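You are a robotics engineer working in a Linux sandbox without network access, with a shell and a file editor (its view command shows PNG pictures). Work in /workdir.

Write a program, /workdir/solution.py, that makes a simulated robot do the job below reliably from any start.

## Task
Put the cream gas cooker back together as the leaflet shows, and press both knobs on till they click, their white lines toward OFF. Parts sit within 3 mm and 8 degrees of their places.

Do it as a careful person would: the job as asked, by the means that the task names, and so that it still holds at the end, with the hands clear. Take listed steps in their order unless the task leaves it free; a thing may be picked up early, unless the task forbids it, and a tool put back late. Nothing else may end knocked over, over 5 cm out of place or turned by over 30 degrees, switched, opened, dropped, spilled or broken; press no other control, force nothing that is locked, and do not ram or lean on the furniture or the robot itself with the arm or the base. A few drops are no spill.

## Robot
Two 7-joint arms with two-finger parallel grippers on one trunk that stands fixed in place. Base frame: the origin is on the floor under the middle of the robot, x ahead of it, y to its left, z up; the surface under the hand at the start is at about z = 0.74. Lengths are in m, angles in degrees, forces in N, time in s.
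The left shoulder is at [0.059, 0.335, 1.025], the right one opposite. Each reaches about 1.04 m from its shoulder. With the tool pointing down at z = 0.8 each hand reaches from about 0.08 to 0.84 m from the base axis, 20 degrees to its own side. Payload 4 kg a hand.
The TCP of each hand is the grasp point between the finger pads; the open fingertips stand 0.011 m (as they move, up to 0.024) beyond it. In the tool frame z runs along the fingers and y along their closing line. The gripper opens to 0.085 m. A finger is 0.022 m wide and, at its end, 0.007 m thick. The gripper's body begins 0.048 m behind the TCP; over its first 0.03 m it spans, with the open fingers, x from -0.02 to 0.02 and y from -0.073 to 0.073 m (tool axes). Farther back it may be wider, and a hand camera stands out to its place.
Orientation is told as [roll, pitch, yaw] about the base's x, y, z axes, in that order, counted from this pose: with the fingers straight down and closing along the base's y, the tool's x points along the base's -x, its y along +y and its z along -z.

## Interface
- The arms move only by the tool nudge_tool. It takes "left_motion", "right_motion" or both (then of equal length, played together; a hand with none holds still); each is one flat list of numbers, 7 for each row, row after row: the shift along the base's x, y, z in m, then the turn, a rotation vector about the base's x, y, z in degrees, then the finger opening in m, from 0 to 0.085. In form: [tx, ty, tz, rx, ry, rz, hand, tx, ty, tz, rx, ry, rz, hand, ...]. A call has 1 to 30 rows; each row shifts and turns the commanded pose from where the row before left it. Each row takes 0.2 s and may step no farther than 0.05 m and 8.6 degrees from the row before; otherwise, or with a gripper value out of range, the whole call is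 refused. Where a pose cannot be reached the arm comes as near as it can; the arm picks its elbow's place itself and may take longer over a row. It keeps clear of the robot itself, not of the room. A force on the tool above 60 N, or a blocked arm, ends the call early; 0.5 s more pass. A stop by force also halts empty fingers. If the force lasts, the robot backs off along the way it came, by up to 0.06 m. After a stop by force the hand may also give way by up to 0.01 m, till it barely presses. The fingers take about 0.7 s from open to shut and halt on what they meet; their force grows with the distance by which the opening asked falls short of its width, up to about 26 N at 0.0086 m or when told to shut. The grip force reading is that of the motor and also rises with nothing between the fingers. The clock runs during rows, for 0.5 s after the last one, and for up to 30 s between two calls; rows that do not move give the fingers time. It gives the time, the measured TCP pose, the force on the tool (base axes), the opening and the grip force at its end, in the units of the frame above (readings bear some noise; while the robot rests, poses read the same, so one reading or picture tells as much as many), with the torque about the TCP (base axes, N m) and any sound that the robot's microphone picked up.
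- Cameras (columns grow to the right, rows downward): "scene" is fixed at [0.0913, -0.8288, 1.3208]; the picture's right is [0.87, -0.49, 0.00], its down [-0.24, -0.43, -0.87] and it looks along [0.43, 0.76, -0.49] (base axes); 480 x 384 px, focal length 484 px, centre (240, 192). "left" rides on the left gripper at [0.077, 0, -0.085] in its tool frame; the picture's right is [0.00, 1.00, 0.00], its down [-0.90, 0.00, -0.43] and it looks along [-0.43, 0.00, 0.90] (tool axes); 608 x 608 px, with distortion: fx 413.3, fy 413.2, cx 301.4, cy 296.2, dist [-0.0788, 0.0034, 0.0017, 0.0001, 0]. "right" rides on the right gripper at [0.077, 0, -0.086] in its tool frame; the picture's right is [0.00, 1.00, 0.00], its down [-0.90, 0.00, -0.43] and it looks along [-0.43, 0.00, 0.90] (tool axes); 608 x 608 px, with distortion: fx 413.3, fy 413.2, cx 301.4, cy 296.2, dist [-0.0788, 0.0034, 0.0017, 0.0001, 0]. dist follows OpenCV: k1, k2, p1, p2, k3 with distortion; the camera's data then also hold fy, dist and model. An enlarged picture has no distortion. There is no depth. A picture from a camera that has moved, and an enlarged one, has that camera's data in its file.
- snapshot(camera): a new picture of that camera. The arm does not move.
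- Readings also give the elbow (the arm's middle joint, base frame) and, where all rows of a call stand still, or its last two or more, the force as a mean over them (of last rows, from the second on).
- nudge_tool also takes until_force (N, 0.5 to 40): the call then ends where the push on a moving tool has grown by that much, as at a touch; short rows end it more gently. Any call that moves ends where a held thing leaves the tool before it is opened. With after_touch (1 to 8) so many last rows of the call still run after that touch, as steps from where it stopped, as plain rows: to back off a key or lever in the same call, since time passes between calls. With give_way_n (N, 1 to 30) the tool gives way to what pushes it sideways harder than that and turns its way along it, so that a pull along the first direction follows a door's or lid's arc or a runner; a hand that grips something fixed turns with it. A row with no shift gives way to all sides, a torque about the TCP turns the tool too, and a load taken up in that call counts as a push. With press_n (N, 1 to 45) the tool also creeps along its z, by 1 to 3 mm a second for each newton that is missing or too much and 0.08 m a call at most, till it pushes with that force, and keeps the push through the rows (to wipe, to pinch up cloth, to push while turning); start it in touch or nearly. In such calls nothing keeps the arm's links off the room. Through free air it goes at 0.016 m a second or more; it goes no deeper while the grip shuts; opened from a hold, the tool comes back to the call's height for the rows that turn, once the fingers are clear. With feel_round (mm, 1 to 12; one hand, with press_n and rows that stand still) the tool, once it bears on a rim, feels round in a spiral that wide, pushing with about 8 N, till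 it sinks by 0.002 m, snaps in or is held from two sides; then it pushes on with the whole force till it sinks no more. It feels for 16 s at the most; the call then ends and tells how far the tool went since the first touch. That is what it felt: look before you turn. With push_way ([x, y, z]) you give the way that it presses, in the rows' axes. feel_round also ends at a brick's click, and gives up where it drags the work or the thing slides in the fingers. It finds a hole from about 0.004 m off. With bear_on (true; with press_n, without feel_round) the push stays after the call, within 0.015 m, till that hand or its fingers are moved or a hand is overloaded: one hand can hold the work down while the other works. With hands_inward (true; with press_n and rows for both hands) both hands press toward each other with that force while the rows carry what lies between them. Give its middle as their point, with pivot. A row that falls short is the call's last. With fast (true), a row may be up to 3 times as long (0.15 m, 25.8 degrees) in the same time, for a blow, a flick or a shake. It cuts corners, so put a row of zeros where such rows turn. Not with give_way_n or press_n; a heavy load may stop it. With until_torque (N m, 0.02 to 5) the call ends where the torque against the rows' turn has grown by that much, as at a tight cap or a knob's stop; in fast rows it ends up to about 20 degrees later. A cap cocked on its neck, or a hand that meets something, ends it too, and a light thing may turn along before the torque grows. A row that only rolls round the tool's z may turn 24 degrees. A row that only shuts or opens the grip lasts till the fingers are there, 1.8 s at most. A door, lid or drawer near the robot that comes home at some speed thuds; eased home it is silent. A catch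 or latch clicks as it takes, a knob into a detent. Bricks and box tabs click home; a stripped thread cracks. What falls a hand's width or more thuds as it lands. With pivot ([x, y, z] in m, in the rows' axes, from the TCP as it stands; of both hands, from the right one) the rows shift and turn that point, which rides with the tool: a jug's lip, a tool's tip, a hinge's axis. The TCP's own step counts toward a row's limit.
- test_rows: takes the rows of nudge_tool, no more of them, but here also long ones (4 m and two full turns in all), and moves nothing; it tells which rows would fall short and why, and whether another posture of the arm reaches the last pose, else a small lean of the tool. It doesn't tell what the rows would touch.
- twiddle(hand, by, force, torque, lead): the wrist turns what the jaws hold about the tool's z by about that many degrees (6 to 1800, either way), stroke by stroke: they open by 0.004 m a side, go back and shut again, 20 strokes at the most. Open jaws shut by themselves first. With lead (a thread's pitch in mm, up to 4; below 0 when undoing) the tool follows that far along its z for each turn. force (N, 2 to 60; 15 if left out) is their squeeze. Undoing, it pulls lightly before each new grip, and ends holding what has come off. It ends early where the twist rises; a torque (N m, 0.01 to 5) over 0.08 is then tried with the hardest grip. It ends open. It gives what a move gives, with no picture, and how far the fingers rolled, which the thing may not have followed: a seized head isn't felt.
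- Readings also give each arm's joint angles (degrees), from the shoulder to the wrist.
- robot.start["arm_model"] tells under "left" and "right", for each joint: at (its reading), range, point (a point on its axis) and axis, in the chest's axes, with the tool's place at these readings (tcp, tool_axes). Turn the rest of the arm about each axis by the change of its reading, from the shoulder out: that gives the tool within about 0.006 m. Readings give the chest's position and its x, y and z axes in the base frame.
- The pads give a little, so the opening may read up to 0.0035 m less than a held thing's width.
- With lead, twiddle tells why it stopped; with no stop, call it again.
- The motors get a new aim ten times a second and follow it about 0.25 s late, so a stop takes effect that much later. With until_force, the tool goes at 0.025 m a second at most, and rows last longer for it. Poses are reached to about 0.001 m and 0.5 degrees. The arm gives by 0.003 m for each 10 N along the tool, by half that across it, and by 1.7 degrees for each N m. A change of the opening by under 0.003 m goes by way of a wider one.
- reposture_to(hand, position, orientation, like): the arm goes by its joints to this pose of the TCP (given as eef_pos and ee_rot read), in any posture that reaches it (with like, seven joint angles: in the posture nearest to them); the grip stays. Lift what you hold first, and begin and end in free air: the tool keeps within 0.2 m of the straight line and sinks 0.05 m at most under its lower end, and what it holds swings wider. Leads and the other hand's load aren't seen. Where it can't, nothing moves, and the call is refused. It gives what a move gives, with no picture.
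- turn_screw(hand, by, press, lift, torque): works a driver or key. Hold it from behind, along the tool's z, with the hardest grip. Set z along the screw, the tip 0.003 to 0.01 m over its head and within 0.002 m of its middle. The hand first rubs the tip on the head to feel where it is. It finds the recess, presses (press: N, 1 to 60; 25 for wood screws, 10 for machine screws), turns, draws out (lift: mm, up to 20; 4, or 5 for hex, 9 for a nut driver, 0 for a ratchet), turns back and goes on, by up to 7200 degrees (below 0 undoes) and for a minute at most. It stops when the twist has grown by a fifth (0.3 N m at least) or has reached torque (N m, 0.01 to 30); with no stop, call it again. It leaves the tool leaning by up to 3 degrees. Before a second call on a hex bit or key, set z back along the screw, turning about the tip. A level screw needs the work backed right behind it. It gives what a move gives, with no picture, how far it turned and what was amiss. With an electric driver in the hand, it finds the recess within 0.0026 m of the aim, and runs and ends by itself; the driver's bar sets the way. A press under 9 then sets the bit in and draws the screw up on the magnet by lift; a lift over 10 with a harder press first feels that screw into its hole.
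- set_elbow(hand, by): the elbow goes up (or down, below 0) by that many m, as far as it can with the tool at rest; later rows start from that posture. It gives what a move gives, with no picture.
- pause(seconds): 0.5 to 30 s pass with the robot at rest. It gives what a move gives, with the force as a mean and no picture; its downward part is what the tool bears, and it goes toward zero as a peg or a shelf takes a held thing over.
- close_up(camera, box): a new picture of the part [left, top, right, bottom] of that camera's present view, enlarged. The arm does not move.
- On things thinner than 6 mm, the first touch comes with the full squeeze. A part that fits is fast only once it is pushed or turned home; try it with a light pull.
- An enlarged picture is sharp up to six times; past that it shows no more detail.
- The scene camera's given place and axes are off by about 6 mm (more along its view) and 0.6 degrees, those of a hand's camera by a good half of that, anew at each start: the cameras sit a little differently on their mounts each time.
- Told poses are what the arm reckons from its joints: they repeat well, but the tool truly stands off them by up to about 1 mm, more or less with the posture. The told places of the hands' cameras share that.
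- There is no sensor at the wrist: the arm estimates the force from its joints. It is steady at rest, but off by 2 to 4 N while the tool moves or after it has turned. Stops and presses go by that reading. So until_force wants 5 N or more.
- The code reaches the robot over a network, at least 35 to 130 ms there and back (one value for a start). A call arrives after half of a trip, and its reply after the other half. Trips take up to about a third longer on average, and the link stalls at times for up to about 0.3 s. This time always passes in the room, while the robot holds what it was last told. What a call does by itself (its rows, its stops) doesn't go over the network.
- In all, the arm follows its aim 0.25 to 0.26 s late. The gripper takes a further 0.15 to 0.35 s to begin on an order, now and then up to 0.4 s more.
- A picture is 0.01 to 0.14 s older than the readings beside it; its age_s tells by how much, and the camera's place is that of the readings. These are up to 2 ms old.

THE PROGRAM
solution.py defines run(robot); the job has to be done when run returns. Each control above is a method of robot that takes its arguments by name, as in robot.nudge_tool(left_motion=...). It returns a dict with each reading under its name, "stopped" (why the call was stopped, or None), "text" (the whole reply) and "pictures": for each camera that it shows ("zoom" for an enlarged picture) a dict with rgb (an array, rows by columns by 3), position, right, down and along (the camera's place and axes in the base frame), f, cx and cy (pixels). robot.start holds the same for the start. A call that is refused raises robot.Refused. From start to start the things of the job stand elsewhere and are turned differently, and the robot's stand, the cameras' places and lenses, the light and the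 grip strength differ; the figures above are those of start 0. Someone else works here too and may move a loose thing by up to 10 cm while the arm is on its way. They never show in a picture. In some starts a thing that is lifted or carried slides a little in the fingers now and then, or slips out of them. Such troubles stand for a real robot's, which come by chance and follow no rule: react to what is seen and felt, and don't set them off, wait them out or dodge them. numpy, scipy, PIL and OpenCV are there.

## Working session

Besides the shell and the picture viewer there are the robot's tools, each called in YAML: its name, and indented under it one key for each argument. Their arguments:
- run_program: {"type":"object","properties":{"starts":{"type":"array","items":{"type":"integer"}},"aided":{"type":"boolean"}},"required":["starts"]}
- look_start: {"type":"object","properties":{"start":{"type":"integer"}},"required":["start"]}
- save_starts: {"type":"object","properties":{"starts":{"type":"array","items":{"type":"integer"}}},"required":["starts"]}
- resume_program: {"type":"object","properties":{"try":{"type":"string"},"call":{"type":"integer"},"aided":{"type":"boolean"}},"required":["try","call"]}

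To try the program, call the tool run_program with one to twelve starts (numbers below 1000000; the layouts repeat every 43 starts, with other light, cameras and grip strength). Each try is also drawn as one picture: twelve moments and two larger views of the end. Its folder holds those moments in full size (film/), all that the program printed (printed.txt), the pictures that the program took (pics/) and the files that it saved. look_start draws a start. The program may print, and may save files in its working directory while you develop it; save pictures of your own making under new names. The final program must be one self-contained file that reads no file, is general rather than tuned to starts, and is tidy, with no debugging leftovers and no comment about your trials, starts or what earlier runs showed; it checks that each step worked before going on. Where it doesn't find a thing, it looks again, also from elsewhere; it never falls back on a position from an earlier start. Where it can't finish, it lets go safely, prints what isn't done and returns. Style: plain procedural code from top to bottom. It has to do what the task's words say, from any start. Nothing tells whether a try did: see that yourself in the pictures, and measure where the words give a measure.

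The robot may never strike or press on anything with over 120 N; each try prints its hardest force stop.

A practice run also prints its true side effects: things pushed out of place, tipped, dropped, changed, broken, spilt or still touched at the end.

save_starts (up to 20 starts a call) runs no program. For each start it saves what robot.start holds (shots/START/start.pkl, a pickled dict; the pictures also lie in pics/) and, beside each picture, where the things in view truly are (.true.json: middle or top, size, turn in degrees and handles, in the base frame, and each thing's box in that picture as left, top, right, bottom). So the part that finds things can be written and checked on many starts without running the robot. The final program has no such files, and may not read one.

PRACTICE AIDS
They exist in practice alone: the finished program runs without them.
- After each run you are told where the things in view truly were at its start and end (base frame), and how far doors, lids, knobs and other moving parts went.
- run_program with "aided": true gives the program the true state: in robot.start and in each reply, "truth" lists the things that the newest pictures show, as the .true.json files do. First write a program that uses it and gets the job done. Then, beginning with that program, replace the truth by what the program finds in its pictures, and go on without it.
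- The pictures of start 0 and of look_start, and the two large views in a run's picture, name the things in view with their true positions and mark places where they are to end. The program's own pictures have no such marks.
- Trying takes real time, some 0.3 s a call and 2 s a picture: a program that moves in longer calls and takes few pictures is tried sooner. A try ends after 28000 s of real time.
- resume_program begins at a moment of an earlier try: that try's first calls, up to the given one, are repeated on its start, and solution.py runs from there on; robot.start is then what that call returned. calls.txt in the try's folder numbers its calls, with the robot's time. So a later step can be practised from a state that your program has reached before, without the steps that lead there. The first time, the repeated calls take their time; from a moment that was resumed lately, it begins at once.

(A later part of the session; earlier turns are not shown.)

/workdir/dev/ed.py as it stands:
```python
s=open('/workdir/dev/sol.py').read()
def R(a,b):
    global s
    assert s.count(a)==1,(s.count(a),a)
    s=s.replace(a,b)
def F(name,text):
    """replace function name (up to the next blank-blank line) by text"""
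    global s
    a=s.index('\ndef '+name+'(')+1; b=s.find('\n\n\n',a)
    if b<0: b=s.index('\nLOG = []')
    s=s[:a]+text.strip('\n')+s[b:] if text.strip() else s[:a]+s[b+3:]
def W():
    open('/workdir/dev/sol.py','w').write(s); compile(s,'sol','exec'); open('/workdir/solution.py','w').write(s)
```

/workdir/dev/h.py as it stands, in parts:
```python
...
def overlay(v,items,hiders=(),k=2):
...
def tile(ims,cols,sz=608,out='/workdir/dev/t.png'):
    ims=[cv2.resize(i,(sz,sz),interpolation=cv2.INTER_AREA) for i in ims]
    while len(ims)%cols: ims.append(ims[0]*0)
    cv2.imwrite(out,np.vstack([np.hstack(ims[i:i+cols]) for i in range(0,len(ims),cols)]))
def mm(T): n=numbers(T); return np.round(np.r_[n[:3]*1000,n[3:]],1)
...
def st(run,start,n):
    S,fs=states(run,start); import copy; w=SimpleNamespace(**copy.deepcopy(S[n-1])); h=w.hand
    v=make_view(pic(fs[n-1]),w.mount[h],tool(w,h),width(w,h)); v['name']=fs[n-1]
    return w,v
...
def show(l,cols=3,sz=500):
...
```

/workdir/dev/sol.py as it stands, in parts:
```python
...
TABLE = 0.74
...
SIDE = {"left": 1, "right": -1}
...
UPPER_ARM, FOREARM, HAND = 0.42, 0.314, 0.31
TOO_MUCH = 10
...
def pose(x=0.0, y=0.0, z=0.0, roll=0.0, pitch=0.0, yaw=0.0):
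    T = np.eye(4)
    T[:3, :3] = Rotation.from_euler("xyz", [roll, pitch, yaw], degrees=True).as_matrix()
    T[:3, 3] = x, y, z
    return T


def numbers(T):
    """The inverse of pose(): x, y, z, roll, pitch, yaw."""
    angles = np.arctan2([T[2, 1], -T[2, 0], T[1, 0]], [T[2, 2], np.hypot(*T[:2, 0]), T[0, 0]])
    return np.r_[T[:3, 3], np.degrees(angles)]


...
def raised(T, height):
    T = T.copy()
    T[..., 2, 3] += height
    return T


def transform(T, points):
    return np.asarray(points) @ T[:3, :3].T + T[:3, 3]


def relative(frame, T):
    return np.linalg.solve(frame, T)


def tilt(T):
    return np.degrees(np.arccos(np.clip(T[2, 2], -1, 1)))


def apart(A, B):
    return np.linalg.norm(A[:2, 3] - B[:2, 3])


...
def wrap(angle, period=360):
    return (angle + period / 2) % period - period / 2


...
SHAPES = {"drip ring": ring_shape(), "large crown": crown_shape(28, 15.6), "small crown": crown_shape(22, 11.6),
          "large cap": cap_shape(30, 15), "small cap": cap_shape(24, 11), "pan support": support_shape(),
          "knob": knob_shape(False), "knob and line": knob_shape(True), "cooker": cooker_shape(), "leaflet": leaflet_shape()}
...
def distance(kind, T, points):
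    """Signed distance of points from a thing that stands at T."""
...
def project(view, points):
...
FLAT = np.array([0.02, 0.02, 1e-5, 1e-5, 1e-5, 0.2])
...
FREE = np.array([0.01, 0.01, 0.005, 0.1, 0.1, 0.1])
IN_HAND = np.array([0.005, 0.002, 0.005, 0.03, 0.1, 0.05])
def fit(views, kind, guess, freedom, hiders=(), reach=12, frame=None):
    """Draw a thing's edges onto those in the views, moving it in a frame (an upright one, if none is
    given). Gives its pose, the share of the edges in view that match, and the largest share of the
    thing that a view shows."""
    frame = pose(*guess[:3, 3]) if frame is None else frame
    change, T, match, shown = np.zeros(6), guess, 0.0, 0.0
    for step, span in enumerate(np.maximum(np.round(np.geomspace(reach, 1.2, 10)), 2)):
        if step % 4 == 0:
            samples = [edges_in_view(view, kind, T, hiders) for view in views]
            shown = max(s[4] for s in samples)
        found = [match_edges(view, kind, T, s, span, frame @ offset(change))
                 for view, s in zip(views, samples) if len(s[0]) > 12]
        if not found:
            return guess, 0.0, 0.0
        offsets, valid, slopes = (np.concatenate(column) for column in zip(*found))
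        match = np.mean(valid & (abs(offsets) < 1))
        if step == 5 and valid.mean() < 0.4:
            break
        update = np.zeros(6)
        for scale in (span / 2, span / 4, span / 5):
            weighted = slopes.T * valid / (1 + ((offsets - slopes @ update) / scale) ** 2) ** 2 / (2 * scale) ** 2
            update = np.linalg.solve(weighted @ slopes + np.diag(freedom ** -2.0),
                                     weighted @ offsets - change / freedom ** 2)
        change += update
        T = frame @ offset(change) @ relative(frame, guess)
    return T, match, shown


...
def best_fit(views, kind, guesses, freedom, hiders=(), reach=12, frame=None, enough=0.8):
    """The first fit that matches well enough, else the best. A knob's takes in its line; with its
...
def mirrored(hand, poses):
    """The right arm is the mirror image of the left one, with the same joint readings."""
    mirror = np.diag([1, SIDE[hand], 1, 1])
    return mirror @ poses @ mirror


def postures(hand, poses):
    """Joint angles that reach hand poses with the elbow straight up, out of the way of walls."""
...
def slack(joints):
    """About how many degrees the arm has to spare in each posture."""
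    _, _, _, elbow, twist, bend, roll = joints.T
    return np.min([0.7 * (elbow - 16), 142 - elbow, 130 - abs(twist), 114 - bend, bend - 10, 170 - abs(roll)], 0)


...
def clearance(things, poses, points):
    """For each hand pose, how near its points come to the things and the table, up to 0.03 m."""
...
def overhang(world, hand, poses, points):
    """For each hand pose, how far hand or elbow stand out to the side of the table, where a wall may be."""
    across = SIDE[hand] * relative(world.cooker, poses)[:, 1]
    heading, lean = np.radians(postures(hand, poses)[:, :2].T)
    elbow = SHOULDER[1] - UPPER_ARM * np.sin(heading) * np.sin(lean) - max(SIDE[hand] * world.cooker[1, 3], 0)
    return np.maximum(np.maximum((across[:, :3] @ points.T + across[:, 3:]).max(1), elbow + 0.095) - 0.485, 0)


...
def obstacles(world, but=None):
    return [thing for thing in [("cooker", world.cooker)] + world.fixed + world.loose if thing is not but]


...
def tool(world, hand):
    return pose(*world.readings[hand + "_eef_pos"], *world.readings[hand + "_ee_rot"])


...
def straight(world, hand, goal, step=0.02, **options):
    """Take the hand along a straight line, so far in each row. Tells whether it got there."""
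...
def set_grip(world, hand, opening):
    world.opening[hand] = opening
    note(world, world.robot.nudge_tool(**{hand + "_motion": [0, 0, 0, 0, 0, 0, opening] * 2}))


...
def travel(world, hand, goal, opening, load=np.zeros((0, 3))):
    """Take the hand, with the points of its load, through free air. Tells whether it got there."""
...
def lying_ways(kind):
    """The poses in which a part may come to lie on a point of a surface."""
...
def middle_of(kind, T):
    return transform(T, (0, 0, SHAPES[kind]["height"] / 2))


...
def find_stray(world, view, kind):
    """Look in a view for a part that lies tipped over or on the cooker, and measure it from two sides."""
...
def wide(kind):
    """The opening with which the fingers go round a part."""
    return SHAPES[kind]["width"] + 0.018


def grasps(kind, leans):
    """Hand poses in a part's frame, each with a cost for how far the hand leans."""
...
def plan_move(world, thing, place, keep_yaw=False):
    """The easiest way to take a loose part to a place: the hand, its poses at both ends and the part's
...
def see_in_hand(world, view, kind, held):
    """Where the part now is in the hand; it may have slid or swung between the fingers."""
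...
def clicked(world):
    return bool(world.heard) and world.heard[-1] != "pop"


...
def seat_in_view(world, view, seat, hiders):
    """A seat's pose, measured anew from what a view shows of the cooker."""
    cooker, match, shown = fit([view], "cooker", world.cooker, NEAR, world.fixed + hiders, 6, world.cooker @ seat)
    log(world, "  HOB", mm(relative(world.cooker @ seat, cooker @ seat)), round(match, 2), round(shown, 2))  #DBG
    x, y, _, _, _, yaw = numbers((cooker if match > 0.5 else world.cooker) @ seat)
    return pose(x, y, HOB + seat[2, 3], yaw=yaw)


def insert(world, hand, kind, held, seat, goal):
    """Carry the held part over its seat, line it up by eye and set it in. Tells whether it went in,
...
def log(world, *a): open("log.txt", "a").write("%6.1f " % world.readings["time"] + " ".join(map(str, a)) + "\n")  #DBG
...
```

run_program:
  starts: [2,3,4,7]

```text
start 2: the program ran to its end; ended at 421 s after 210 calls; force stops 0; side effects: none; picture: runs/015_start2/film.png
truly, at the start (base frame, m): steel drip ring middle [0.431, 0.272, 0.749], turned -78.0 degrees; large brass burner crown middle [0.432, -0.409, 0.75], turned -21.0 degrees; large black burner cap middle [0.498, 0.405, 0.748], turned 169.0 degrees; iron pan support middle [0.62, 0.257, 0.765], turned -81.0 degrees; steel drip ring middle [0.483, -0.255, 0.749], turned 51.0 degrees; small brass burner crown middle [0.386, 0.025, 0.75], turned -168.0 degrees; small black burner cap middle [0.532, -0.431, 0.748], turned 56.0 degrees; iron pan support middle [0.679, -0.305, 0.765], turned -166.0 degrees; green cooker knob middle [0.632, 0.408, 0.751], turned -154.0 degrees; green cooker knob middle [0.812, -0.336, 0.751], turned 124.0 degrees
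truly, at the end (base frame, m): steel drip ring middle [0.591, 0.082, 0.804], turned -70.0 degrees; large brass burner crown middle [0.591, 0.083, 0.811], turned 34.0 degrees; large black burner cap middle [0.59, 0.083, 0.822], turned 137.0 degrees; iron pan support middle [0.591, 0.083, 0.82], turned -90.0 degrees; steel drip ring middle [0.59, -0.083, 0.804], turned 34.0 degrees; small brass burner crown middle [0.59, -0.083, 0.811], turned 150.0 degrees; small black burner cap middle [0.59, -0.083, 0.822], turned 79.0 degrees; iron pan support middle [0.59, -0.083, 0.82], turned -180.0 degrees; green cooker knob middle [0.477, 0.083, 0.809], turned -89.0 degrees; green cooker knob middle [0.477, -0.083, 0.809], turned -91.0 degrees

start 3: the program ran to its end; ended at 407 s after 199 calls; force stops 0; side effects: none; picture: runs/015_start3/film.png
truly, at the start (base frame, m): steel drip ring middle [0.426, 0.278, 0.749], turned 98.0 degrees; large brass burner crown middle [0.442, -0.366, 0.75], turned 42.0 degrees; large black burner cap middle [0.523, 0.471, 0.748], turned 179.0 degrees; iron pan support middle [0.638, 0.309, 0.765], turned -97.0 degrees; steel drip ring middle [0.452, -0.225, 0.749], turned 148.0 degrees; small brass burner crown middle [0.443, 0.466, 0.75], turned -152.0 degrees; small black burner cap middle [0.598, -0.371, 0.748], turned -117.0 degrees; iron pan support middle [0.634, -0.216, 0.765], turned -82.0 degrees; green cooker knob middle [0.603, 0.473, 0.751], turned 140.0 degrees; green cooker knob middle [0.699, -0.375, 0.751], turned -7.0 degrees
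truly, at the end (base frame, m): steel drip ring middle [0.59, 0.132, 0.804], turned 92.0 degrees; large brass burner crown middle [0.59, 0.133, 0.811], turned 85.0 degrees; large black burner cap middle [0.59, 0.132, 0.822], turned 157.0 degrees; iron pan support middle [0.59, 0.133, 0.82], turned -90.0 degrees; steel drip ring middle [0.591, -0.034, 0.804], turned 109.0 degrees; small brass burner crown middle [0.59, -0.033, 0.811], turned 117.0 degrees; small black burner cap middle [0.59, -0.033, 0.822], turned -87.0 degrees; iron pan support middle [0.59, -0.033, 0.82], turned -90.0 degrees; green cooker knob middle [0.477, 0.133, 0.809], turned -92.0 degrees; green cooker knob middle [0.477, -0.033, 0.809], turned -90.0 degrees

start 4: the program ran to its end; ended at 341 s after 166 calls; force stops 0; side effects: none; picture: runs/015_start4/film.png
truly, at the start (base frame, m): steel drip ring middle [0.427, 0.367, 0.749], turned -174.0 degrees; large brass burner crown middle [0.43, -0.337, 0.75], turned -130.0 degrees; large black burner cap middle [0.409, 0.193, 0.748], turned 62.0 degrees; iron pan support middle [0.605, 0.35, 0.765], turned 103.0 degrees; steel drip ring middle [0.461, -0.181, 0.749], turned -135.0 degrees; small brass burner crown middle [0.494, 0.485, 0.75], turned 69.0 degrees; small black burner cap middle [0.517, -0.316, 0.748], turned -72.0 degrees; iron pan support middle [0.669, -0.217, 0.765], turned -90.0 degrees; green cooker knob middle [0.574, 0.482, 0.751], turned -67.0 degrees; green cooker knob middle [0.63, -0.345, 0.751], turned -28.0 degrees
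truly, at the end (base frame, m): steel drip ring middle [0.591, 0.132, 0.804], turned -177.0 degrees; large brass burner crown middle [0.589, 0.133, 0.811], turned -89.0 degrees; large black burner cap middle [0.574, 0.131, 0.829], turned -39.0 degrees; iron pan support middle [0.605, 0.35, 0.765], turned 103.0 degrees; steel drip ring middle [0.59, -0.033, 0.804], turned -176.0 degrees; small brass burner crown middle [0.59, -0.033, 0.811], turned 29.0 degrees; small black burner cap middle [0.591, -0.033, 0.822], turned -46.0 degrees; iron pan support middle [0.669, -0.217, 0.765], turned -90.0 degrees; green cooker knob middle [0.574, 0.482, 0.751], turned -67.0 degrees; green cooker knob middle [0.63, -0.345, 0.751], turned -28.0 degrees
Not done: left large cap, left pan support, right pan support, right knob, left knob

start 7: the program ran to its end; ended at 439 s after 217 calls; force stops 0; side effects: none; picture: runs/015_start7/film.png
truly, at the start (base frame, m): steel drip ring middle [0.476, 0.23, 0.749], turned -111.0 degrees; large brass burner crown middle [0.402, 0.042, 0.75], turned 85.0 degrees; large black burner cap middle [0.626, 0.394, 0.748], turned -62.0 degrees; iron pan support middle [0.675, 0.251, 0.765], turned -178.0 degrees; steel drip ring middle [0.45, -0.243, 0.749], turned 8.0 degrees; small brass burner crown middle [0.441, 0.45, 0.75], turned 118.0 degrees; small black burner cap middle [0.813, -0.421, 0.748], turned -57.0 degrees; iron pan support middle [0.627, -0.265, 0.765], turned -91.0 degrees; green cooker knob middle [0.758, 0.381, 0.751], turned -50.0 degrees; green cooker knob middle [0.6, -0.426, 0.751], turned 21.0 degrees
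truly, at the end (base frame, m): steel drip ring middle [0.59, 0.082, 0.804], turned -101.0 degrees; large brass burner crown middle [0.59, 0.083, 0.811], turned 152.0 degrees; large black burner cap middle [0.59, 0.083, 0.822], turned -83.0 degrees; iron pan support middle [0.591, 0.082, 0.82], turned 180.0 degrees; steel drip ring middle [0.59, -0.083, 0.804], turned -1.0 degrees; small brass burner crown middle [0.59, -0.083, 0.811], turned 67.0 degrees; small black burner cap middle [0.59, -0.083, 0.822], turned 64.0 degrees; iron pan support middle [0.591, -0.083, 0.82], turned -90.0 degrees; green cooker knob middle [0.477, 0.083, 0.809], turned -89.0 degrees; green cooker knob middle [0.477, -0.083, 0.809], turned -89.0 degrees
```

```bash
cd /workdir/dev; python3 sm.py 15 15; grep -v "  at \|  pic\|loc " ../runs/015_start4/log.txt | tail -50 | cut -c1-190
```

```text
== 015_start7 plans 12 pics 56 search 6 
  81.4   GONE drip ring [449.3 -244.3 740 0 0 -10.5]
  88.8   NEW drip ring [449.1 -244.4 740 0 0 0]
 279.7   GONE large cap [625.4 393.3 740 0 0 -2.1]
 279.7   NEW large cap [665.6 362.1 740 0 0 -2.3]
== 015_start2 plans 12 pics 54 search 5 
  81.5   GONE drip ring [482.8 -255.7 740 0 0 3.3]
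  81.5   NEW drip ring [439.9 -257.4 740 0 0 4.3]
  87.4   GONE drip ring [439.9 -257.4 740 0 0 4.3]
  87.4   NEW drip ring [412.9 -258.2 740 0 0 -3.9]
== 015_start4 plans 14 pics 42 search 10 Not done: left large cap, left pan support, right pan support, right knob, left knob;
 254.2   HELD small cap [0.5 0.3 -5.0 0.7 0.1 0] 0.75 0.67
 294.3   HELD large cap [1.0 -0.2 3.0 -0.2 7.3 0.1] 0.57 0.67
 295.8   HELD large cap [2.1 0.5 -7.6 -0.5 -9.1 -0.1] 0.5 0.74
 297.7   | stopped in row 2 (left hand): the held thing left the tool; the commanded pose is now the measured one [591.0 132.4 898.7 0.1 -7.1 70.2]
 307.6 !! stray large cap [574.4 131.8 820.6 -0.4 -0.1 -2.2] 0 0.99 1.0
 314.6 !! stray large cap [574.0 132.1 841.7 179.2 -0.4 -3.2] 179 0.88 1.0
 314.6 PLAN large cap [574.0 132.1 841.7 179.2 -0.4 -3.2] 10 False
 314.6 PLAN large cap [574.0 132.1 841.7 179.2 -0.4 -3.2] 2.63 False right [568.3 136.0 851.8 -0.6 -38.8 -33.6] [413.0 -220.1 776.8 0 52.0 150]
 323.9 !! refused it found no way there; nothing moved
 328.2   | right hand out of reach, approached as far as the arm can: row 18 (row 18: the arm would meet the other arm; short by 0.015 m and 2.0 degrees)
 328.2   TRAVEL FAILED right [568.3 136.0 921.8 -0.6 -38.8 -33.6] [562.0 123.2 925.3 -0.1 -37.8 -35.3]
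 328.2 !! refused it found no way there; nothing moved
 329.1   | right hand out of reach, approached as far as the arm can: row 1 (row 1: the arm would meet the other arm; short by 0.007 m and 1.0 degrees)
 329.1   TRAVEL FAILED right [568.3 136.0 921.8 -0.6 -38.8 -33.6] [561.9 123.0 925.3 0.1 -37.8 -35.4]
 329.1 PLAN large cap [574.0 132.1 841.7 179.2 -0.4 -3.2] 10 False
 329.1 PLAN large cap [574.0 132.1 841.7 179.2 -0.4 -3.2] 2.63 False right [568.3 136.0 851.8 -0.6 -38.8 -33.6] [413.0 -220.1 776.8 0 52.0 150]
 329.1 !! refused it found no way there; nothing moved
 330.9   | right hand out of reach, approached as far as the arm can: row 1 (row 1: the arm would meet the other arm; short by 0.007 m and 1.0 degrees)
 330.9   TRAVEL FAILED right [568.3 136.0 921.8 -0.6 -38.8 -33.6] [561.9 123.0 925.3 0.1 -37.8 -35.4]
 330.9 !! refused it found no way there; nothing moved
 331.8   | right hand out of reach, approached as far as the arm can: row 1 (row 1: the arm would meet the other arm; short by 0.007 m and 1.0 degrees)
 331.8   TRAVEL FAILED right [568.3 136.0 921.8 -0.6 -38.8 -33.6] [561.9 123.1 925.3 0.1 -37.8 -35.4]
 331.8 PLAN large cap [574.0 132.1 841.7 179.2 -0.4 -3.2] 10 False
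 331.8 PLAN large cap [574.0 132.1 841.7 179.2 -0.4 -3.2] 2.63 False right [568.3 136.0 851.8 -0.6 -38.8 -33.6] [413.0 -220.1 776.8 0 52.0 150]
 331.8 !! refused it found no way there; nothing moved
 333.5   | right hand out of reach, approached as far as the arm can: row 1 (row 1: the arm would meet the other arm; short by 0.007 m and 1.0 degrees)
 333.5   TRAVEL FAILED right [568.3 136.0 921.8 -0.6 -38.8 -33.6] [561.9 123.1 925.3 0.1 -37.8 -35.4]
 333.5 !! refused it found no way there; nothing moved
 334.4   | right hand out of reach, approached as far as the arm can: row 1 (row 1: the arm would meet the other arm; short by 0.007 m and 1.0 degrees)
 334.4   TRAVEL FAILED right [568.3 136.0 921.8 -0.6 -38.8 -33.6] [561.9 123.1 925.3 0.1 -37.8 -35.4]
 334.4 PLAN large cap [574.0 132.1 841.7 179.2 -0.4 -3.2] 10 False
 334.4 PLAN large cap [574.0 132.1 841.7 179.2 -0.4 -3.2] 2.63 False right [568.3 136.0 851.8 -0.6 -38.8 -33.6] [413.0 -220.1 776.8 0 52.0 150]
 334.4 !! refused it found no way there; nothing moved
 336.1   | right hand out of reach, approached as far as the arm can: row 1 (row 1: the arm would meet the other arm; short by 0.007 m and 1.0 degrees)
 336.1   TRAVEL FAILED right [568.3 136.0 921.8 -0.6 -38.8 -33.6] [561.9 123.1 925.3 0.1 -37.8 -35.4]
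 336.1 !! refused it found no way there; nothing moved
 337.0   | right hand out of reach, approached as far as the arm can: row 1 (row 1: the arm would meet the other arm; short by 0.007 m and 1.0 degrees)
 337.0   TRAVEL FAILED right [568.3 136.0 921.8 -0.6 -38.8 -33.6] [561.9 123.1 925.3 0.1 -37.8 -35.4]
== 015_start3 plans 10 pics 49 search 3 
 233.0 PLAN small cap [517.3 -315.4 740.0 -0.0 -0.0 0.8] 0.26 True right [517.3 -315.4 766.0 0.0 -0.0 -89.2] [589.1 -32.4 840.0 0.0 -0.0 -60.1]
 249.8   GRIP small cap [0.1 -0.1 0.3 0.3 0.0 0.1] 0.0481 33.2 [-0.6, 0.8, 1.0]
 254.2   HELD small cap [0.5 0.3 -5.0 0.7 0.1 -0.0] 0.75 0.67
 254.2   HOB [0.6 0.4 0.2 0.1 0.2 0.2] 0.9 0.35
 260.2   DOWN [0.8 0.3 0.3 -0.1 -0.1 -0.0] [-2.0, -0.8, 2.0] False []
 263.3   HOB [0.7 0.4 0.0 0.0 0.2 0.2] 0.89 0.37
 263.3   SEATED? small cap [0.7 0.1 -0.2 0.0 -0.0 0.4] 0.99 1.0
 263.3 PLAN large cap [408.7 192.9 740.0 -0.0 0.0 -0.1] 0.42 True left [408.7 192.9 763.5 0.0 -0.0 179.9] [589.3 133.6 837.5 0.0 -0.0 69.9]
 285.7   GRIP large cap [0.6 -0.4 0.4 0.1 0.0 -0.1] 0.0592 33.8 [0.9, 0.1, 0.2]
 294.3   HELD large cap [1.0 -0.2 3.0 -0.2 7.3 0.1] 0.57 0.67
 294.3   HOB [1.0 0.5 -0.1 -0.2 0.1 -0.2] 0.89 0.27
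 295.8   HELD large cap [2.1 0.5 -7.6 -0.5 -9.1 -0.1] 0.5 0.74
 295.8   HOB [0.9 0.5 0.2 -0.2 0.1 -0.2] 0.86 0.28
 297.7   | stopped in row 2 (left hand): the held thing left the tool; the commanded pose is now the measured one [591.0 132.4 898.7 0.1 -7.1 70.2]
 300.8 SEARCH ['large cap']
 303.8   stray? large cap [574.0 130.9 841.1 -174.2 1.2 0.2] 0.97 1.0 9
 307.6 !! stray large cap [574.4 131.8 820.6 -0.4 -0.1 -2.2] 0 0.99 1.0
 314.6 !! stray large cap [574.0 132.1 841.7 179.2 -0.4 -3.2] 179 0.88 1.0
 314.6 PLAN large cap [574.0 132.1 841.7 179.2 -0.4 -3.2] 10 False
 314.6 PLAN large cap [574.0 132.1 841.7 179.2 -0.4 -3.2] 2.63 False right [568.3 136.0 851.8 -0.6 -38.8 -33.6] [413.0 -220.1 776.8 0.0 52.0 150.0]
 323.9 !! refused it found no way there; nothing moved
 328.2   | right hand out of reach, approached as far as the arm can: row 18 (row 18: the arm would meet the other arm; short by 0.015 m and 2.0 degrees)
 328.2   TRAVEL FAILED right [568.3 136.0 921.8 -0.6 -38.8 -33.6] [562.0 123.2 925.3 -0.1 -37.8 -35.3]
 328.2 !! refused it found no way there; nothing moved
 329.1   | right hand out of reach, approached as far as the arm can: row 1 (row 1: the arm would meet the other arm; short by 0.007 m and 1.0 degrees)
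 329.1   TRAVEL FAILED right [568.3 136.0 921.8 -0.6 -38.8 -33.6] [561.9 123.0 925.3 0.1 -37.8 -35.4]
 329.1 PLAN large cap [574.0 132.1 841.7 179.2 -0.4 -3.2] 10 False
 329.1 PLAN large cap [574.0 132.1 841.7 179.2 -0.4 -3.2] 2.63 False right [568.3 136.0 851.8 -0.6 -38.8 -33.6] [413.0 -220.1 776.8 0.0 52.0 150.0]
 329.1 !! refused it found no way there; nothing moved
 330.9   | right hand out of reach, approached as far as the arm can: row 1 (row 1: the arm would meet the other arm; short by 0.007 m and 1.0 degrees)
 330.9   TRAVEL FAILED right [568.3 136.0 921.8 -0.6 -38.8 -33.6] [561.9 123.0 925.3 0.1 -37.8 -35.4]
 330.9 !! refused it found no way there; nothing moved
 331.8   | right hand out of reach, approached as far as the arm can: row 1 (row 1: the arm would meet the other arm; short by 0.007 m and 1.0 degrees)
 331.8   TRAVEL FAILED right [568.3 136.0 921.8 -0.6 -38.8 -33.6] [561.9 123.1 925.3 0.1 -37.8 -35.4]
 331.8 PLAN large cap [574.0 132.1 841.7 179.2 -0.4 -3.2] 10 False
 331.8 PLAN large cap [574.0 132.1 841.7 179.2 -0.4 -3.2] 2.63 False right [568.3 136.0 851.8 -0.6 -38.8 -33.6] [413.0 -220.1 776.8 0.0 52.0 150.0]
 331.8 !! refused it found no way there; nothing moved
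 333.5   | right hand out of reach, approached as far as the arm can: row 1 (row 1: the arm would meet the other arm; short by 0.007 m and 1.0 degrees)
 333.5   TRAVEL FAILED right [568.3 136.0 921.8 -0.6 -38.8 -33.6] [561.9 123.1 925.3 0.1 -37.8 -35.4]
 333.5 !! refused it found no way there; nothing moved
 334.4   | right hand out of reach, approached as far as the arm can: row 1 (row 1: the arm would meet the other arm; short by 0.007 m and 1.0 degrees)
 334.4   TRAVEL FAILED right [568.3 136.0 921.8 -0.6 -38.8 -33.6] [561.9 123.1 925.3 0.1 -37.8 -35.4]
 334.4 PLAN large cap [574.0 132.1 841.7 179.2 -0.4 -3.2] 10 False
 334.4 PLAN large cap [574.0 132.1 841.7 179.2 -0.4 -3.2] 2.63 False right [568.3 136.0 851.8 -0.6 -38.8 -33.6] [413.0 -220.1 776.8 0.0 52.0 150.0]
 334.4 !! refused it found no way there; nothing moved
 336.1   | right hand out of reach, approached as far as the arm can: row 1 (row 1: the arm would meet the other arm; short by 0.007 m and 1.0 degrees)
 336.1   TRAVEL FAILED right [568.3 136.0 921.8 -0.6 -38.8 -33.6] [561.9 123.1 925.3 0.1 -37.8 -35.4]
 336.1 !! refused it found no way there; nothing moved
 337.0   | right hand out of reach, approached as far as the arm can: row 1 (row 1: the arm would meet the other arm; short by 0.007 m and 1.0 degrees)
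 337.0   TRAVEL FAILED right [568.3 136.0 921.8 -0.6 -38.8 -33.6] [561.9 123.1 925.3 0.1 -37.8 -35.4]
```

```bash
cd /workdir/dev; grep "  pic" ../runs/015_start4/log.txt | tail -11 | tr '\n' ';'; python3 -c "
from h import *
show([(15,4,n) for n in (34,38,39,40,41,42)],3,480)"
```

```text
 239.0   pic 32 right 0.0655; 243.7   pic 33 right 0.0655; 254.2   pic 34 right 0.0468; 263.3   pic 35 right 0.0668; 274.9   pic 36 left 0.0785; 279.6   pic 37 left 0.0785; 294.3   pic 38 left 0.0589; 295.8   pic 39 left 0.0589; 303.8   pic 40 left 0.0851; 307.6   pic 41 left 0.0851; 314.6   pic 42 left 0.0851;
```

View /workdir/dev/t.png

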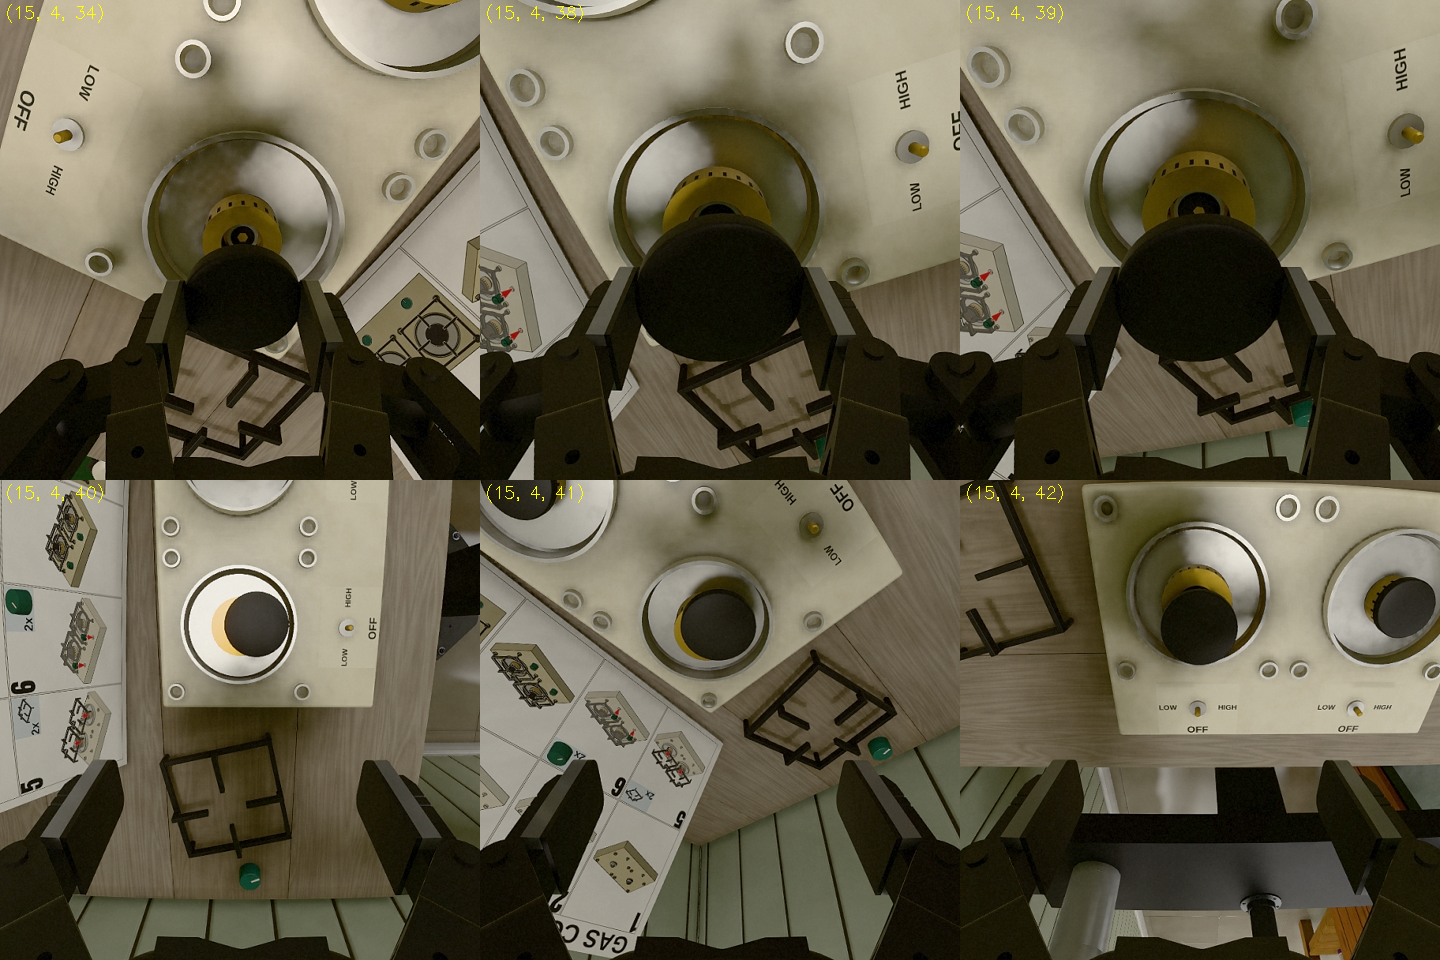

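```bash
cd /workdir/dev; grep -h HELD ../runs/015*/log.txt | cut -c14- | sort | column -c 200; cat > t8.py <<'E'
from h import *
ims=[]
for a,k in (((15,4,34),'small cap'),((15,4,38),'large cap'),((15,4,39),'large cap')):
    w,v=st(*a); held=np.linalg.inv(next(grasps(k,[0]))[1])
    for T in (held,see_in_hand(w,v,k,held)):
        im=overlay(v,[(k,v['hand']@T)],k=3); u=(project(v,middle_of(k,v['hand']@held))*3).astype(int); ims.append(im[u[1]-390:u[1]+390,u[0]-390:u[0]+390])
tile(ims[0::2]+ims[1::2],3,480)
E
python3 t8.py; grep CAL ../runs/015*/log.txt
```

```text
  HELD small cap [0.2 0.3 -4.9 0.4 0.8 -0.2] 0.76 0.67
  HELD large cap [0.5 0.2 2.6 -0.3 7.2 0.1] 0.55 0.67
  HELD large cap [2.3 0.9 -5.1 -0.6 -1.6 -0.1] 0.56 0.75
../runs/015_start2/log.txt:  22.9 CAL left [-0.5  2.6 -1.3] [0.21 0.1  0.22] [ 5.914e-01  2.000e-04 -8.490e-02] 0.25
../runs/015_start2/log.txt:  42.6 CAL right [-1.2  0.4 -3.7] [ 0.39 -0.04  0.52] [ 5.892e-01 -4.000e-04 -1.038e-01] 0.31
../runs/015_start3/log.txt:  22.4 CAL left [ 1.2 -2.3  3.6] [0.21 0.01 0.12] [ 0.5898  0.0499 -0.1227] 0.17
../runs/015_start3/log.txt:  41.9 CAL right [ 4.1 -1.3  3.7] [ 0.09 -0.01  0.12] [ 0.5894  0.0501 -0.2411] 0.18
../runs/015_start4/log.txt:  20.5 CAL left [-0.6  4.4  6.3] [-0.19 -0.13  0.07] [ 0.5895  0.0501 -0.2729] 0.3
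../runs/015_start4/log.txt:  40.7 CAL right [-2.2 -1.5 -4.6] [ 0.65  0.24 -0.02] [0.589  0.051  0.1031] 0.27
../runs/015_start7/log.txt:  22.5 CAL left [-1.6  1.2 -0.7] [-0.04 -0.14  0.04] [ 0.5895 -0.0015 -0.1419] 0.12
../runs/015_start7/log.txt:  42.2 CAL right [0.7 4.  3.8] [-0.02 -0.32  0.33] [ 0.5891 -0.0014 -0.2799] 0.24bash: column: command not found
```

View /workdir/dev/t.png

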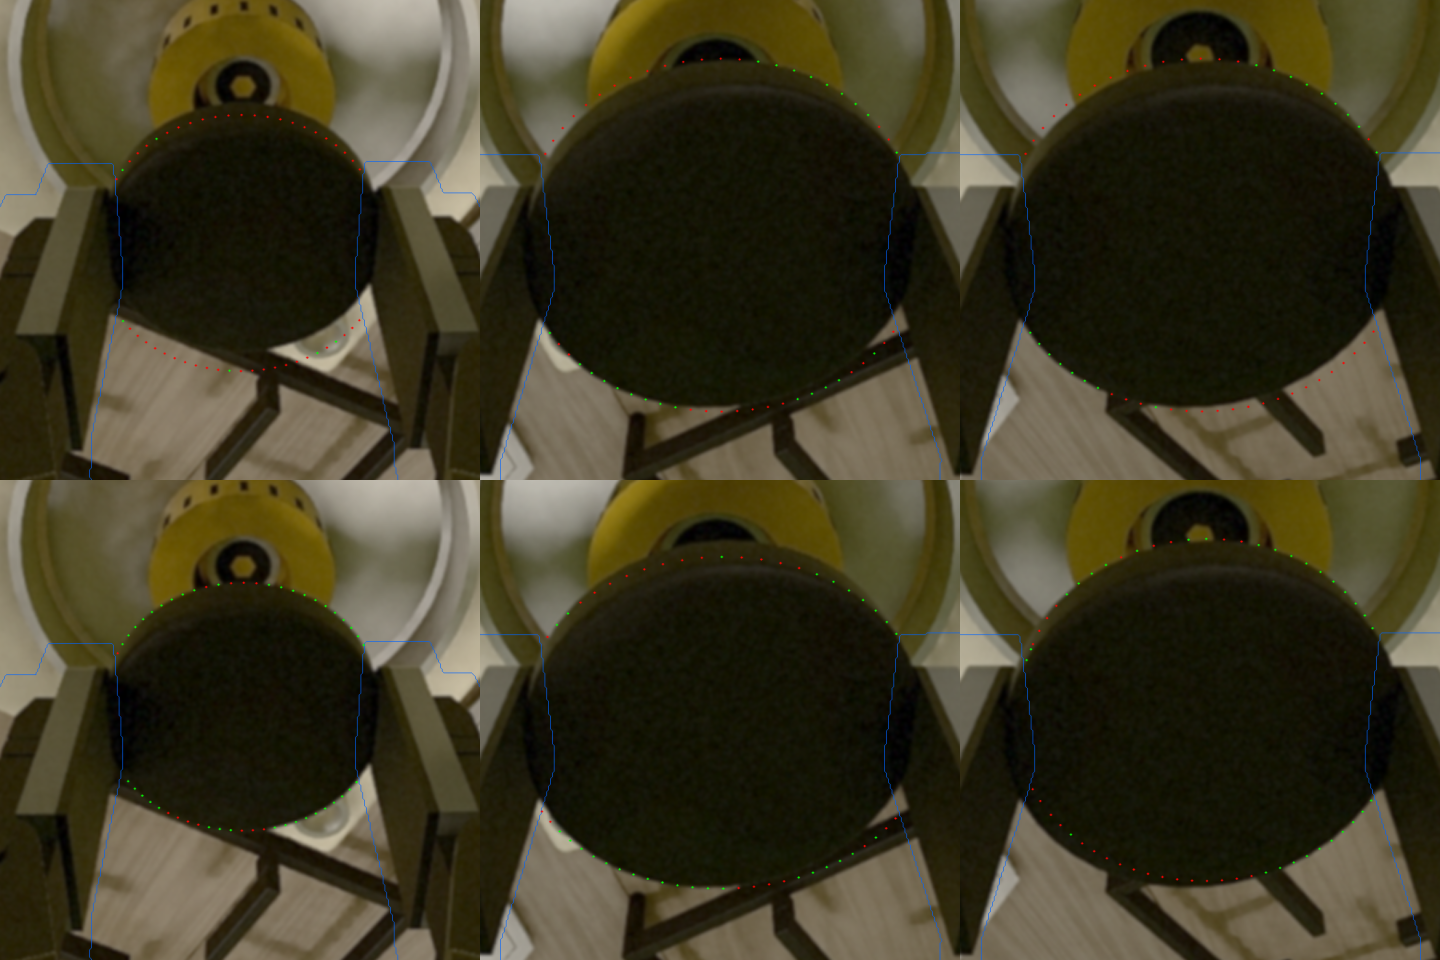

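```bash
cd /workdir/dev; grep -h HELD ../runs/015*/log.txt | cut -c14- | sort | paste - - -; cat > t8.py <<'E'
from h import *
import inspect
src=inspect.getsource(sol.fit)
for name,a,b in (('base','',''),('s1','/ (2 * scale) ** 2','/ (0.4 + scale) ** 2'),('s2','/ (2 * scale) ** 2','/ (0.5 + scale/2) ** 2')):
  exec(src.replace(a,b) if a else src,sol.__dict__)
  for fr in (IN_HAND,IN_HAND*(1,1,1,2,1,1)):
    print(name,fr)
    for a,k in (((15,4,34),'small cap'),((15,4,38),'large cap'),((15,4,39),'large cap')):
        w,v=st(*a); held=np.linalg.inv(next(grasps(k,[0]))[1]); sol.IN_HAND=fr
        see_in_hand(w,v,k,held)
E
python3 t8.py
```

```text
 drip ring [-0.2 -0.5 0.7 -0.1 -0.3 0.0] 0.76 0.62	 drip ring [-0.2 -0.6 -2.5 -1.6 -1.6 0.5] 0.73 0.66	 drip ring [-0.5 0.2 0.7 -0.0 -0.4 0.3] 0.83 0.57
 drip ring [-0.6 -0.1 1.1 -0.0 -0.3 0.3] 0.79 0.61	 drip ring [-0.7 -1.0 0.3 -0.2 -0.0 0.2] 0.76 0.66	 drip ring [0.9 1.7 1.5 0.2 -0.2 -0.5] 0.79 0.67
 drip ring [1.2 1.3 1.7 0.1 -0.3 -0.5] 0.8 0.65	 drip ring [2.4 -0.8 0.6 -0.0 -0.2 -0.7] 0.74 0.6	 knob [-0.3 -0.1 -0.2 0.3 -0.8 0.2] 0.89 0.76
 knob [0.3 0.8 -0.1 0.0 2.5 0.0] 0.88 0.79	 knob [0.4 -0.7 -0.4 0.2 2.2 0.1] 0.91 0.78	 knob [0.6 -1.2 0.6 -0.2 3.1 0.5] 0.89 0.79
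 knob [0.7 -0.0 0.1 0.0 2.8 -0.3] 0.84 0.78	 knob [1.2 -0.5 -0.3 -0.8 -0.8 -0.8] 0.97 0.79	 large cap [0.0 0.4 -0.3 0.3 0.3 0.0] 0.83 0.71
 large cap [0.4 -0.2 -0.3 -0.8 -0.3 0.0] 0.87 0.7	 large cap [0.7 0.3 -0.1 0.4 0.1 0.0] 0.87 0.68	 large cap [1.0 -0.2 3.0 -0.2 7.3 0.1] 0.57 0.67
 large cap [2.1 0.5 -7.6 -0.5 -9.1 -0.1] 0.5 0.74	 large crown [-0.0 0.2 -0.7 -0.2 -0.1 0.0] 0.87 0.84	 large crown [-0.2 -0.2 0.3 0.0 -0.1 -0.0] 0.92 0.85
 large crown [-0.9 -0.7 -0.3 -0.1 0.1 -0.0] 0.81 0.87	 large crown [0.6 0.7 0.4 0.2 -0.1 0.1] 0.92 0.86	 pan support [-0.0 -0.4 -0.6 -0.0 0.1 -0.1] 0.95 0.79
 pan support [-0.4 -0.7 -0.5 -0.2 -0.1 -0.2] 0.96 0.7	 pan support [-0.6 0.3 -0.7 -0.2 0.1 -0.1] 0.94 0.79	 pan support [0.2 0.1 -0.5 -0.1 0.0 -0.1] 0.91 0.79
 pan support [0.5 1.4 -0.1 -0.1 0.1 0.1] 0.94 0.8	 pan support [0.6 0.1 -0.0 -0.1 0.1 0.0] 0.97 0.79	 small cap [0.0 0.0 -0.1 -0.1 0.4 -0.0] 0.9 0.67
 small cap [0.0 0.2 0.3 0.4 0.3 -0.0] 0.9 0.66	 small cap [0.5 0.3 -5.0 0.7 0.1 -0.0] 0.75 0.67	 small cap [1.0 -0.6 -1.4 0.2 -3.1 -0.0] 0.84 0.72
 small crown [-0.9 0.3 -0.3 -0.0 0.0 -0.0] 0.89 0.84	 small crown [0.5 -0.5 -0.2 0.1 0.4 -0.1] 0.89 0.8	 small crown [0.5 0.5 0.4 -0.1 -0.0 0.0] 0.93 0.81
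 small crown [0.7 -0.5 -0.4 -0.1 0.2 0.0] 0.86 0.8		
base [0.01 0.   0.01 0.03 0.1  0.05]
  HELD small cap [0.2 0.3 -4.9 0.4 0.8 -0.2] 0.76 0.67
  HELD large cap [0.5 0.2 2.6 -0.3 7.2 0.1] 0.55 0.67
  HELD large cap [2.3 0.9 -5.1 -0.6 -1.6 -0.1] 0.56 0.75
base [0.01 0.   0.01 0.06 0.1  0.05]
  HELD small cap [-0.3 0.2 -3.9 -1.8 0.4 -0.0] 0.68 0.66
  HELD large cap [0.5 0.2 2.6 -0.3 7.1 -0.0] 0.57 0.67
  HELD large cap [0.9 0.7 -1.4 -5.6 0.7 -0.1] 0.83 0.7
s1 [0.01 0.   0.01 0.03 0.1  0.05]
  HELD small cap [0.4 0.3 -5.2 0.4 0.2 0.0] 0.71 0.67
  HELD large cap [0.3 -0.1 2.3 -0.2 6.2 0.1] 0.5 0.66
  HELD large cap [0.8 0.5 -1.3 -5.0 0.8 0.0] 0.83 0.68
s1 [0.01 0.   0.01 0.06 0.1  0.05]
  HELD small cap [0.1 0.3 -4.5 -1.7 -1.1 -0.0] 0.7 0.66
  HELD large cap [0.7 0.7 -0.8 -2.8 -0.7 0.0] 0.54 0.71
  HELD large cap [0.9 0.7 -1.4 -5.6 0.7 -0.1] 0.83 0.7
s2 [0.01 0.   0.01 0.03 0.1  0.05]
  HELD small cap [1.9 0.0 -3.5 -1.6 8.4 1.1] 0.72 0.66
  HELD large cap [1.0 0.6 -1.3 -2.0 -1.1 0.1] 0.56 0.71
  HELD large cap [0.9 0.6 -1.4 -5.4 0.7 -0.0] 0.83 0.7
s2 [0.01 0.   0.01 0.06 0.1  0.05]
  HELD small cap [1.9 0.1 -3.4 -2.2 8.5 0.0] 0.73 0.67
  HELD large cap [1.0 0.6 -1.7 -5.6 0.3 -0.2] 0.67 0.71
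  HELD large cap [0.9 0.7 -1.4 -5.6 0.7 0.1] 0.83 0.71
```

```bash
cd /workdir/dev; python3 - <<'E'
from ed import *
R('''    guesses = [view["hand"] @ grip @ pose(z=-drop, pitch=swing) @ relative(grip, held)
               for drop, swing in itertools.product((0, 0.006), (0, -10, 10, -22, 22))]''',
'''    guesses = [view["hand"] @ grip @ pose(0, 0, -drop, *swing) @ relative(grip, held)
               for swing in [(0, 0), (-5, 0), (5, 0), (0, -10), (0, 10), (0, -22), (0, 22)] for drop in (0, 0.005)]''')
F('fit_any_way','''
def fit_any_way(world, views, kind, spots, reach):
    """The best fit of a part with its middle near one of the spots, whichever way up it lies.
    It should rest on something, neither floating nor sunk in."""
    def merit(found):
        T, match, shown = found
        points = transform(T, SHAPES[kind]["edges"][:, 0])
        gap = min([points[:, 2].min() - TABLE] + [distance(*thing, points).min() for thing in obstacles(world)])
        return match * min(2 * shown, 1) - min(abs(gap), 0.006) * 12 * len(views) - tilt(T) / 2000

    return max((best_fit(views, kind, [spot @ pose(*-middle_of(kind, way)) @ way], FREE * (1, 1, 1, 3, 3, 3),
                         obstacles(world), reach, spot) for spot in spots for way in lying_ways(kind)), key=merit)
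''')
F('strain','''
def strain(world, hand, poses, points, things, least=0.002):
    """A cost for each hand pose; TOO_MUCH or more where it is out of reach or too near to something."""
    spare, gap = slack(postures(hand, poses)), np.zeros(len(poses))
    wrist = SIDE[hand] * (poses[:, 1, 3] + HAND * poses[:, 1, 2])
    possible = (spare > 0) & (wrist > 0.22 - PARKED[1])
    gap[possible] = clearance(things, poses[possible], points)
    return (np.maximum(1 - spare / 15, 0) ** 2 + 3 * np.maximum(1 - gap / 0.013, 0) ** 2
            + (overhang(world, hand, poses, points) / 0.012) ** 2 + TOO_MUCH * (gap < least))
''')
R("TOO_MUCH = 10\n","PARKED = (0.38, 0.36, 1.02, 0, 0, 90)\nTOO_MUCH = 10\n")
R("travel(world, hand, pose(0.38, SIDE[hand] * 0.36, 1.02, yaw=SIDE[hand] * 90), world.opening[hand])","travel(world, hand, mirrored(hand, pose(*PARKED)), world.opening[hand])")
R('''            if tilt(rest) > 35:
''','''            for failed in world.failed:
                take += 3 * (np.linalg.norm((starts @ grasp - failed) * (1, 1, 1, 100), axis=(1, 2)) < 0.8)
            if tilt(rest) > 35:
''')
F('seated','''
def in_place(kind, T, place):
    """Whether a part at T sits at its place."""
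    _, _, height, _, _, yaw = numbers(relative(place, T))
    turn = {"knob": yaw, "pan support": wrap(yaw, 90)}.get(kind, 0)
    return apart(T, place) < 0.003 and height < 0.003 and tilt(T) < 5 and abs(turn) < 5.5


def seated(world, view, kind, seat):
    """Whether a view shows a part in its seat."""
    place = seat_in_view(world, view, seat, [(kind, world.cooker @ seat)])
    hiders = [thing for thing in obstacles(world) if thing[0] != kind or apart(thing[1], place) > 0.01]
    T, match, shown = best_fit([view], kind, [place], FLAT * (1, 1, 40, 1, 1, 1), hiders, 6)
    log(world, "  SEATED?", kind, mm(relative(place, T)), round(match, 2), round(shown, 2))  #DBG
    return match > 0.55 and in_place(kind, T, place)
''')
R('''    direct = tilt(thing[1]) < 35 and''','''    if in_place(kind, thing[1], world.cooker @ seat) and (kind != "knob" or clicked(world)):
        forget(world, thing)
        return True
    direct = tilt(thing[1]) < 35 and''')
R('''    if not plan:
        world.loose = [other for other in world.loose if other is not thing]
''','''    if not plan:
        forget(world, thing)
''')
R('''    world.loose = [other for other in world.loose if other is not thing]
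    return relative''','''    forget(world, thing)
    return relative''')
R('''def missing(world):''','''def forget(world, thing):
    world.loose = [other for other in world.loose if other is not thing]


def missing(world):''')
R('''    if held is None:
        return False
''','''    if held is None:
        world.failed.append(take)
        return False
''')
R('''    set_grip(world, hand, wide(kind))
    straight(world, hand, raised(tool(world, hand), 0.08), 0.015)
''','''    world.last = place
    set_grip(world, hand, wide(kind))
    straight(world, hand, raised(tool(world, hand), 0.08), 0.015)
''')
R("fixed=[], loose=[], steps","fixed=[], loose=[], failed=[], steps")
R("for _ in range(5)):","for _ in range(10)):")
R('''def insert(world, hand, kind, held, seat, goal):''','''def insert(world, hand, kind, gripped, seat, goal):''')
R('''    for x, y in [(0, 0), (0, 0), (2, 0)''','''    held = gripped
    for x, y in [(0, 0), (0, 0), (2, 0)''')
R('''            held = see_in_hand(world, view, kind, held)
            place''','''            held = see_in_hand(world, view, kind, gripped)
            place''')
W()
E
cat > t8.py <<'E'
from h import *
for a,k in (((15,4,34),'small cap'),((15,4,38),'large cap'),((15,4,39),'large cap')):
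    w,v=st(*a); held=np.linalg.inv(next(grasps(k,[0]))[1]); see_in_hand(w,v,k,held)
w,v=st(15,4,40); rest=[[st(15,4,42)[1]],[st(15,4,41)[1]]]
sol.look_at=lambda *a:rest.pop(); w.failed=[]
find_stray(w,v,'large cap'); plan_move(w,w.loose[-1],w.cooker@w.steps[0][1])
E
python3 t8.py
```

```text
  HELD small cap [0.3 0.3 -5.2 0.4 0.3 0.0] 0.71 0.67
  HELD large cap [0.9 0.6 -1.5 -5.5 0.6 0.1] 0.67 0.71
  HELD large cap [0.9 0.7 -1.4 -5.6 0.7 0.1] 0.83 0.71
  stray? large cap [574.0 130.9 841.1 -174.2 1.2 0.2] 0.97 1.0 9
!! stray large cap [574.4 131.8 820.6 -0.4 -0.1 -2.2] 0 0.99 1.0
!! stray large cap [574.1 131.7 820.9 -1.2 -0.6 0.1] 1 0.86 1.0
PLAN large cap [574.1 131.7 820.9 -1.2 -0.6 0.1] 0.42 True left [573.9 132.2 844.4 -1.3 -0.1 20.1] [589.3 133.6 837.5 0.0 -0.0 69.9]
```

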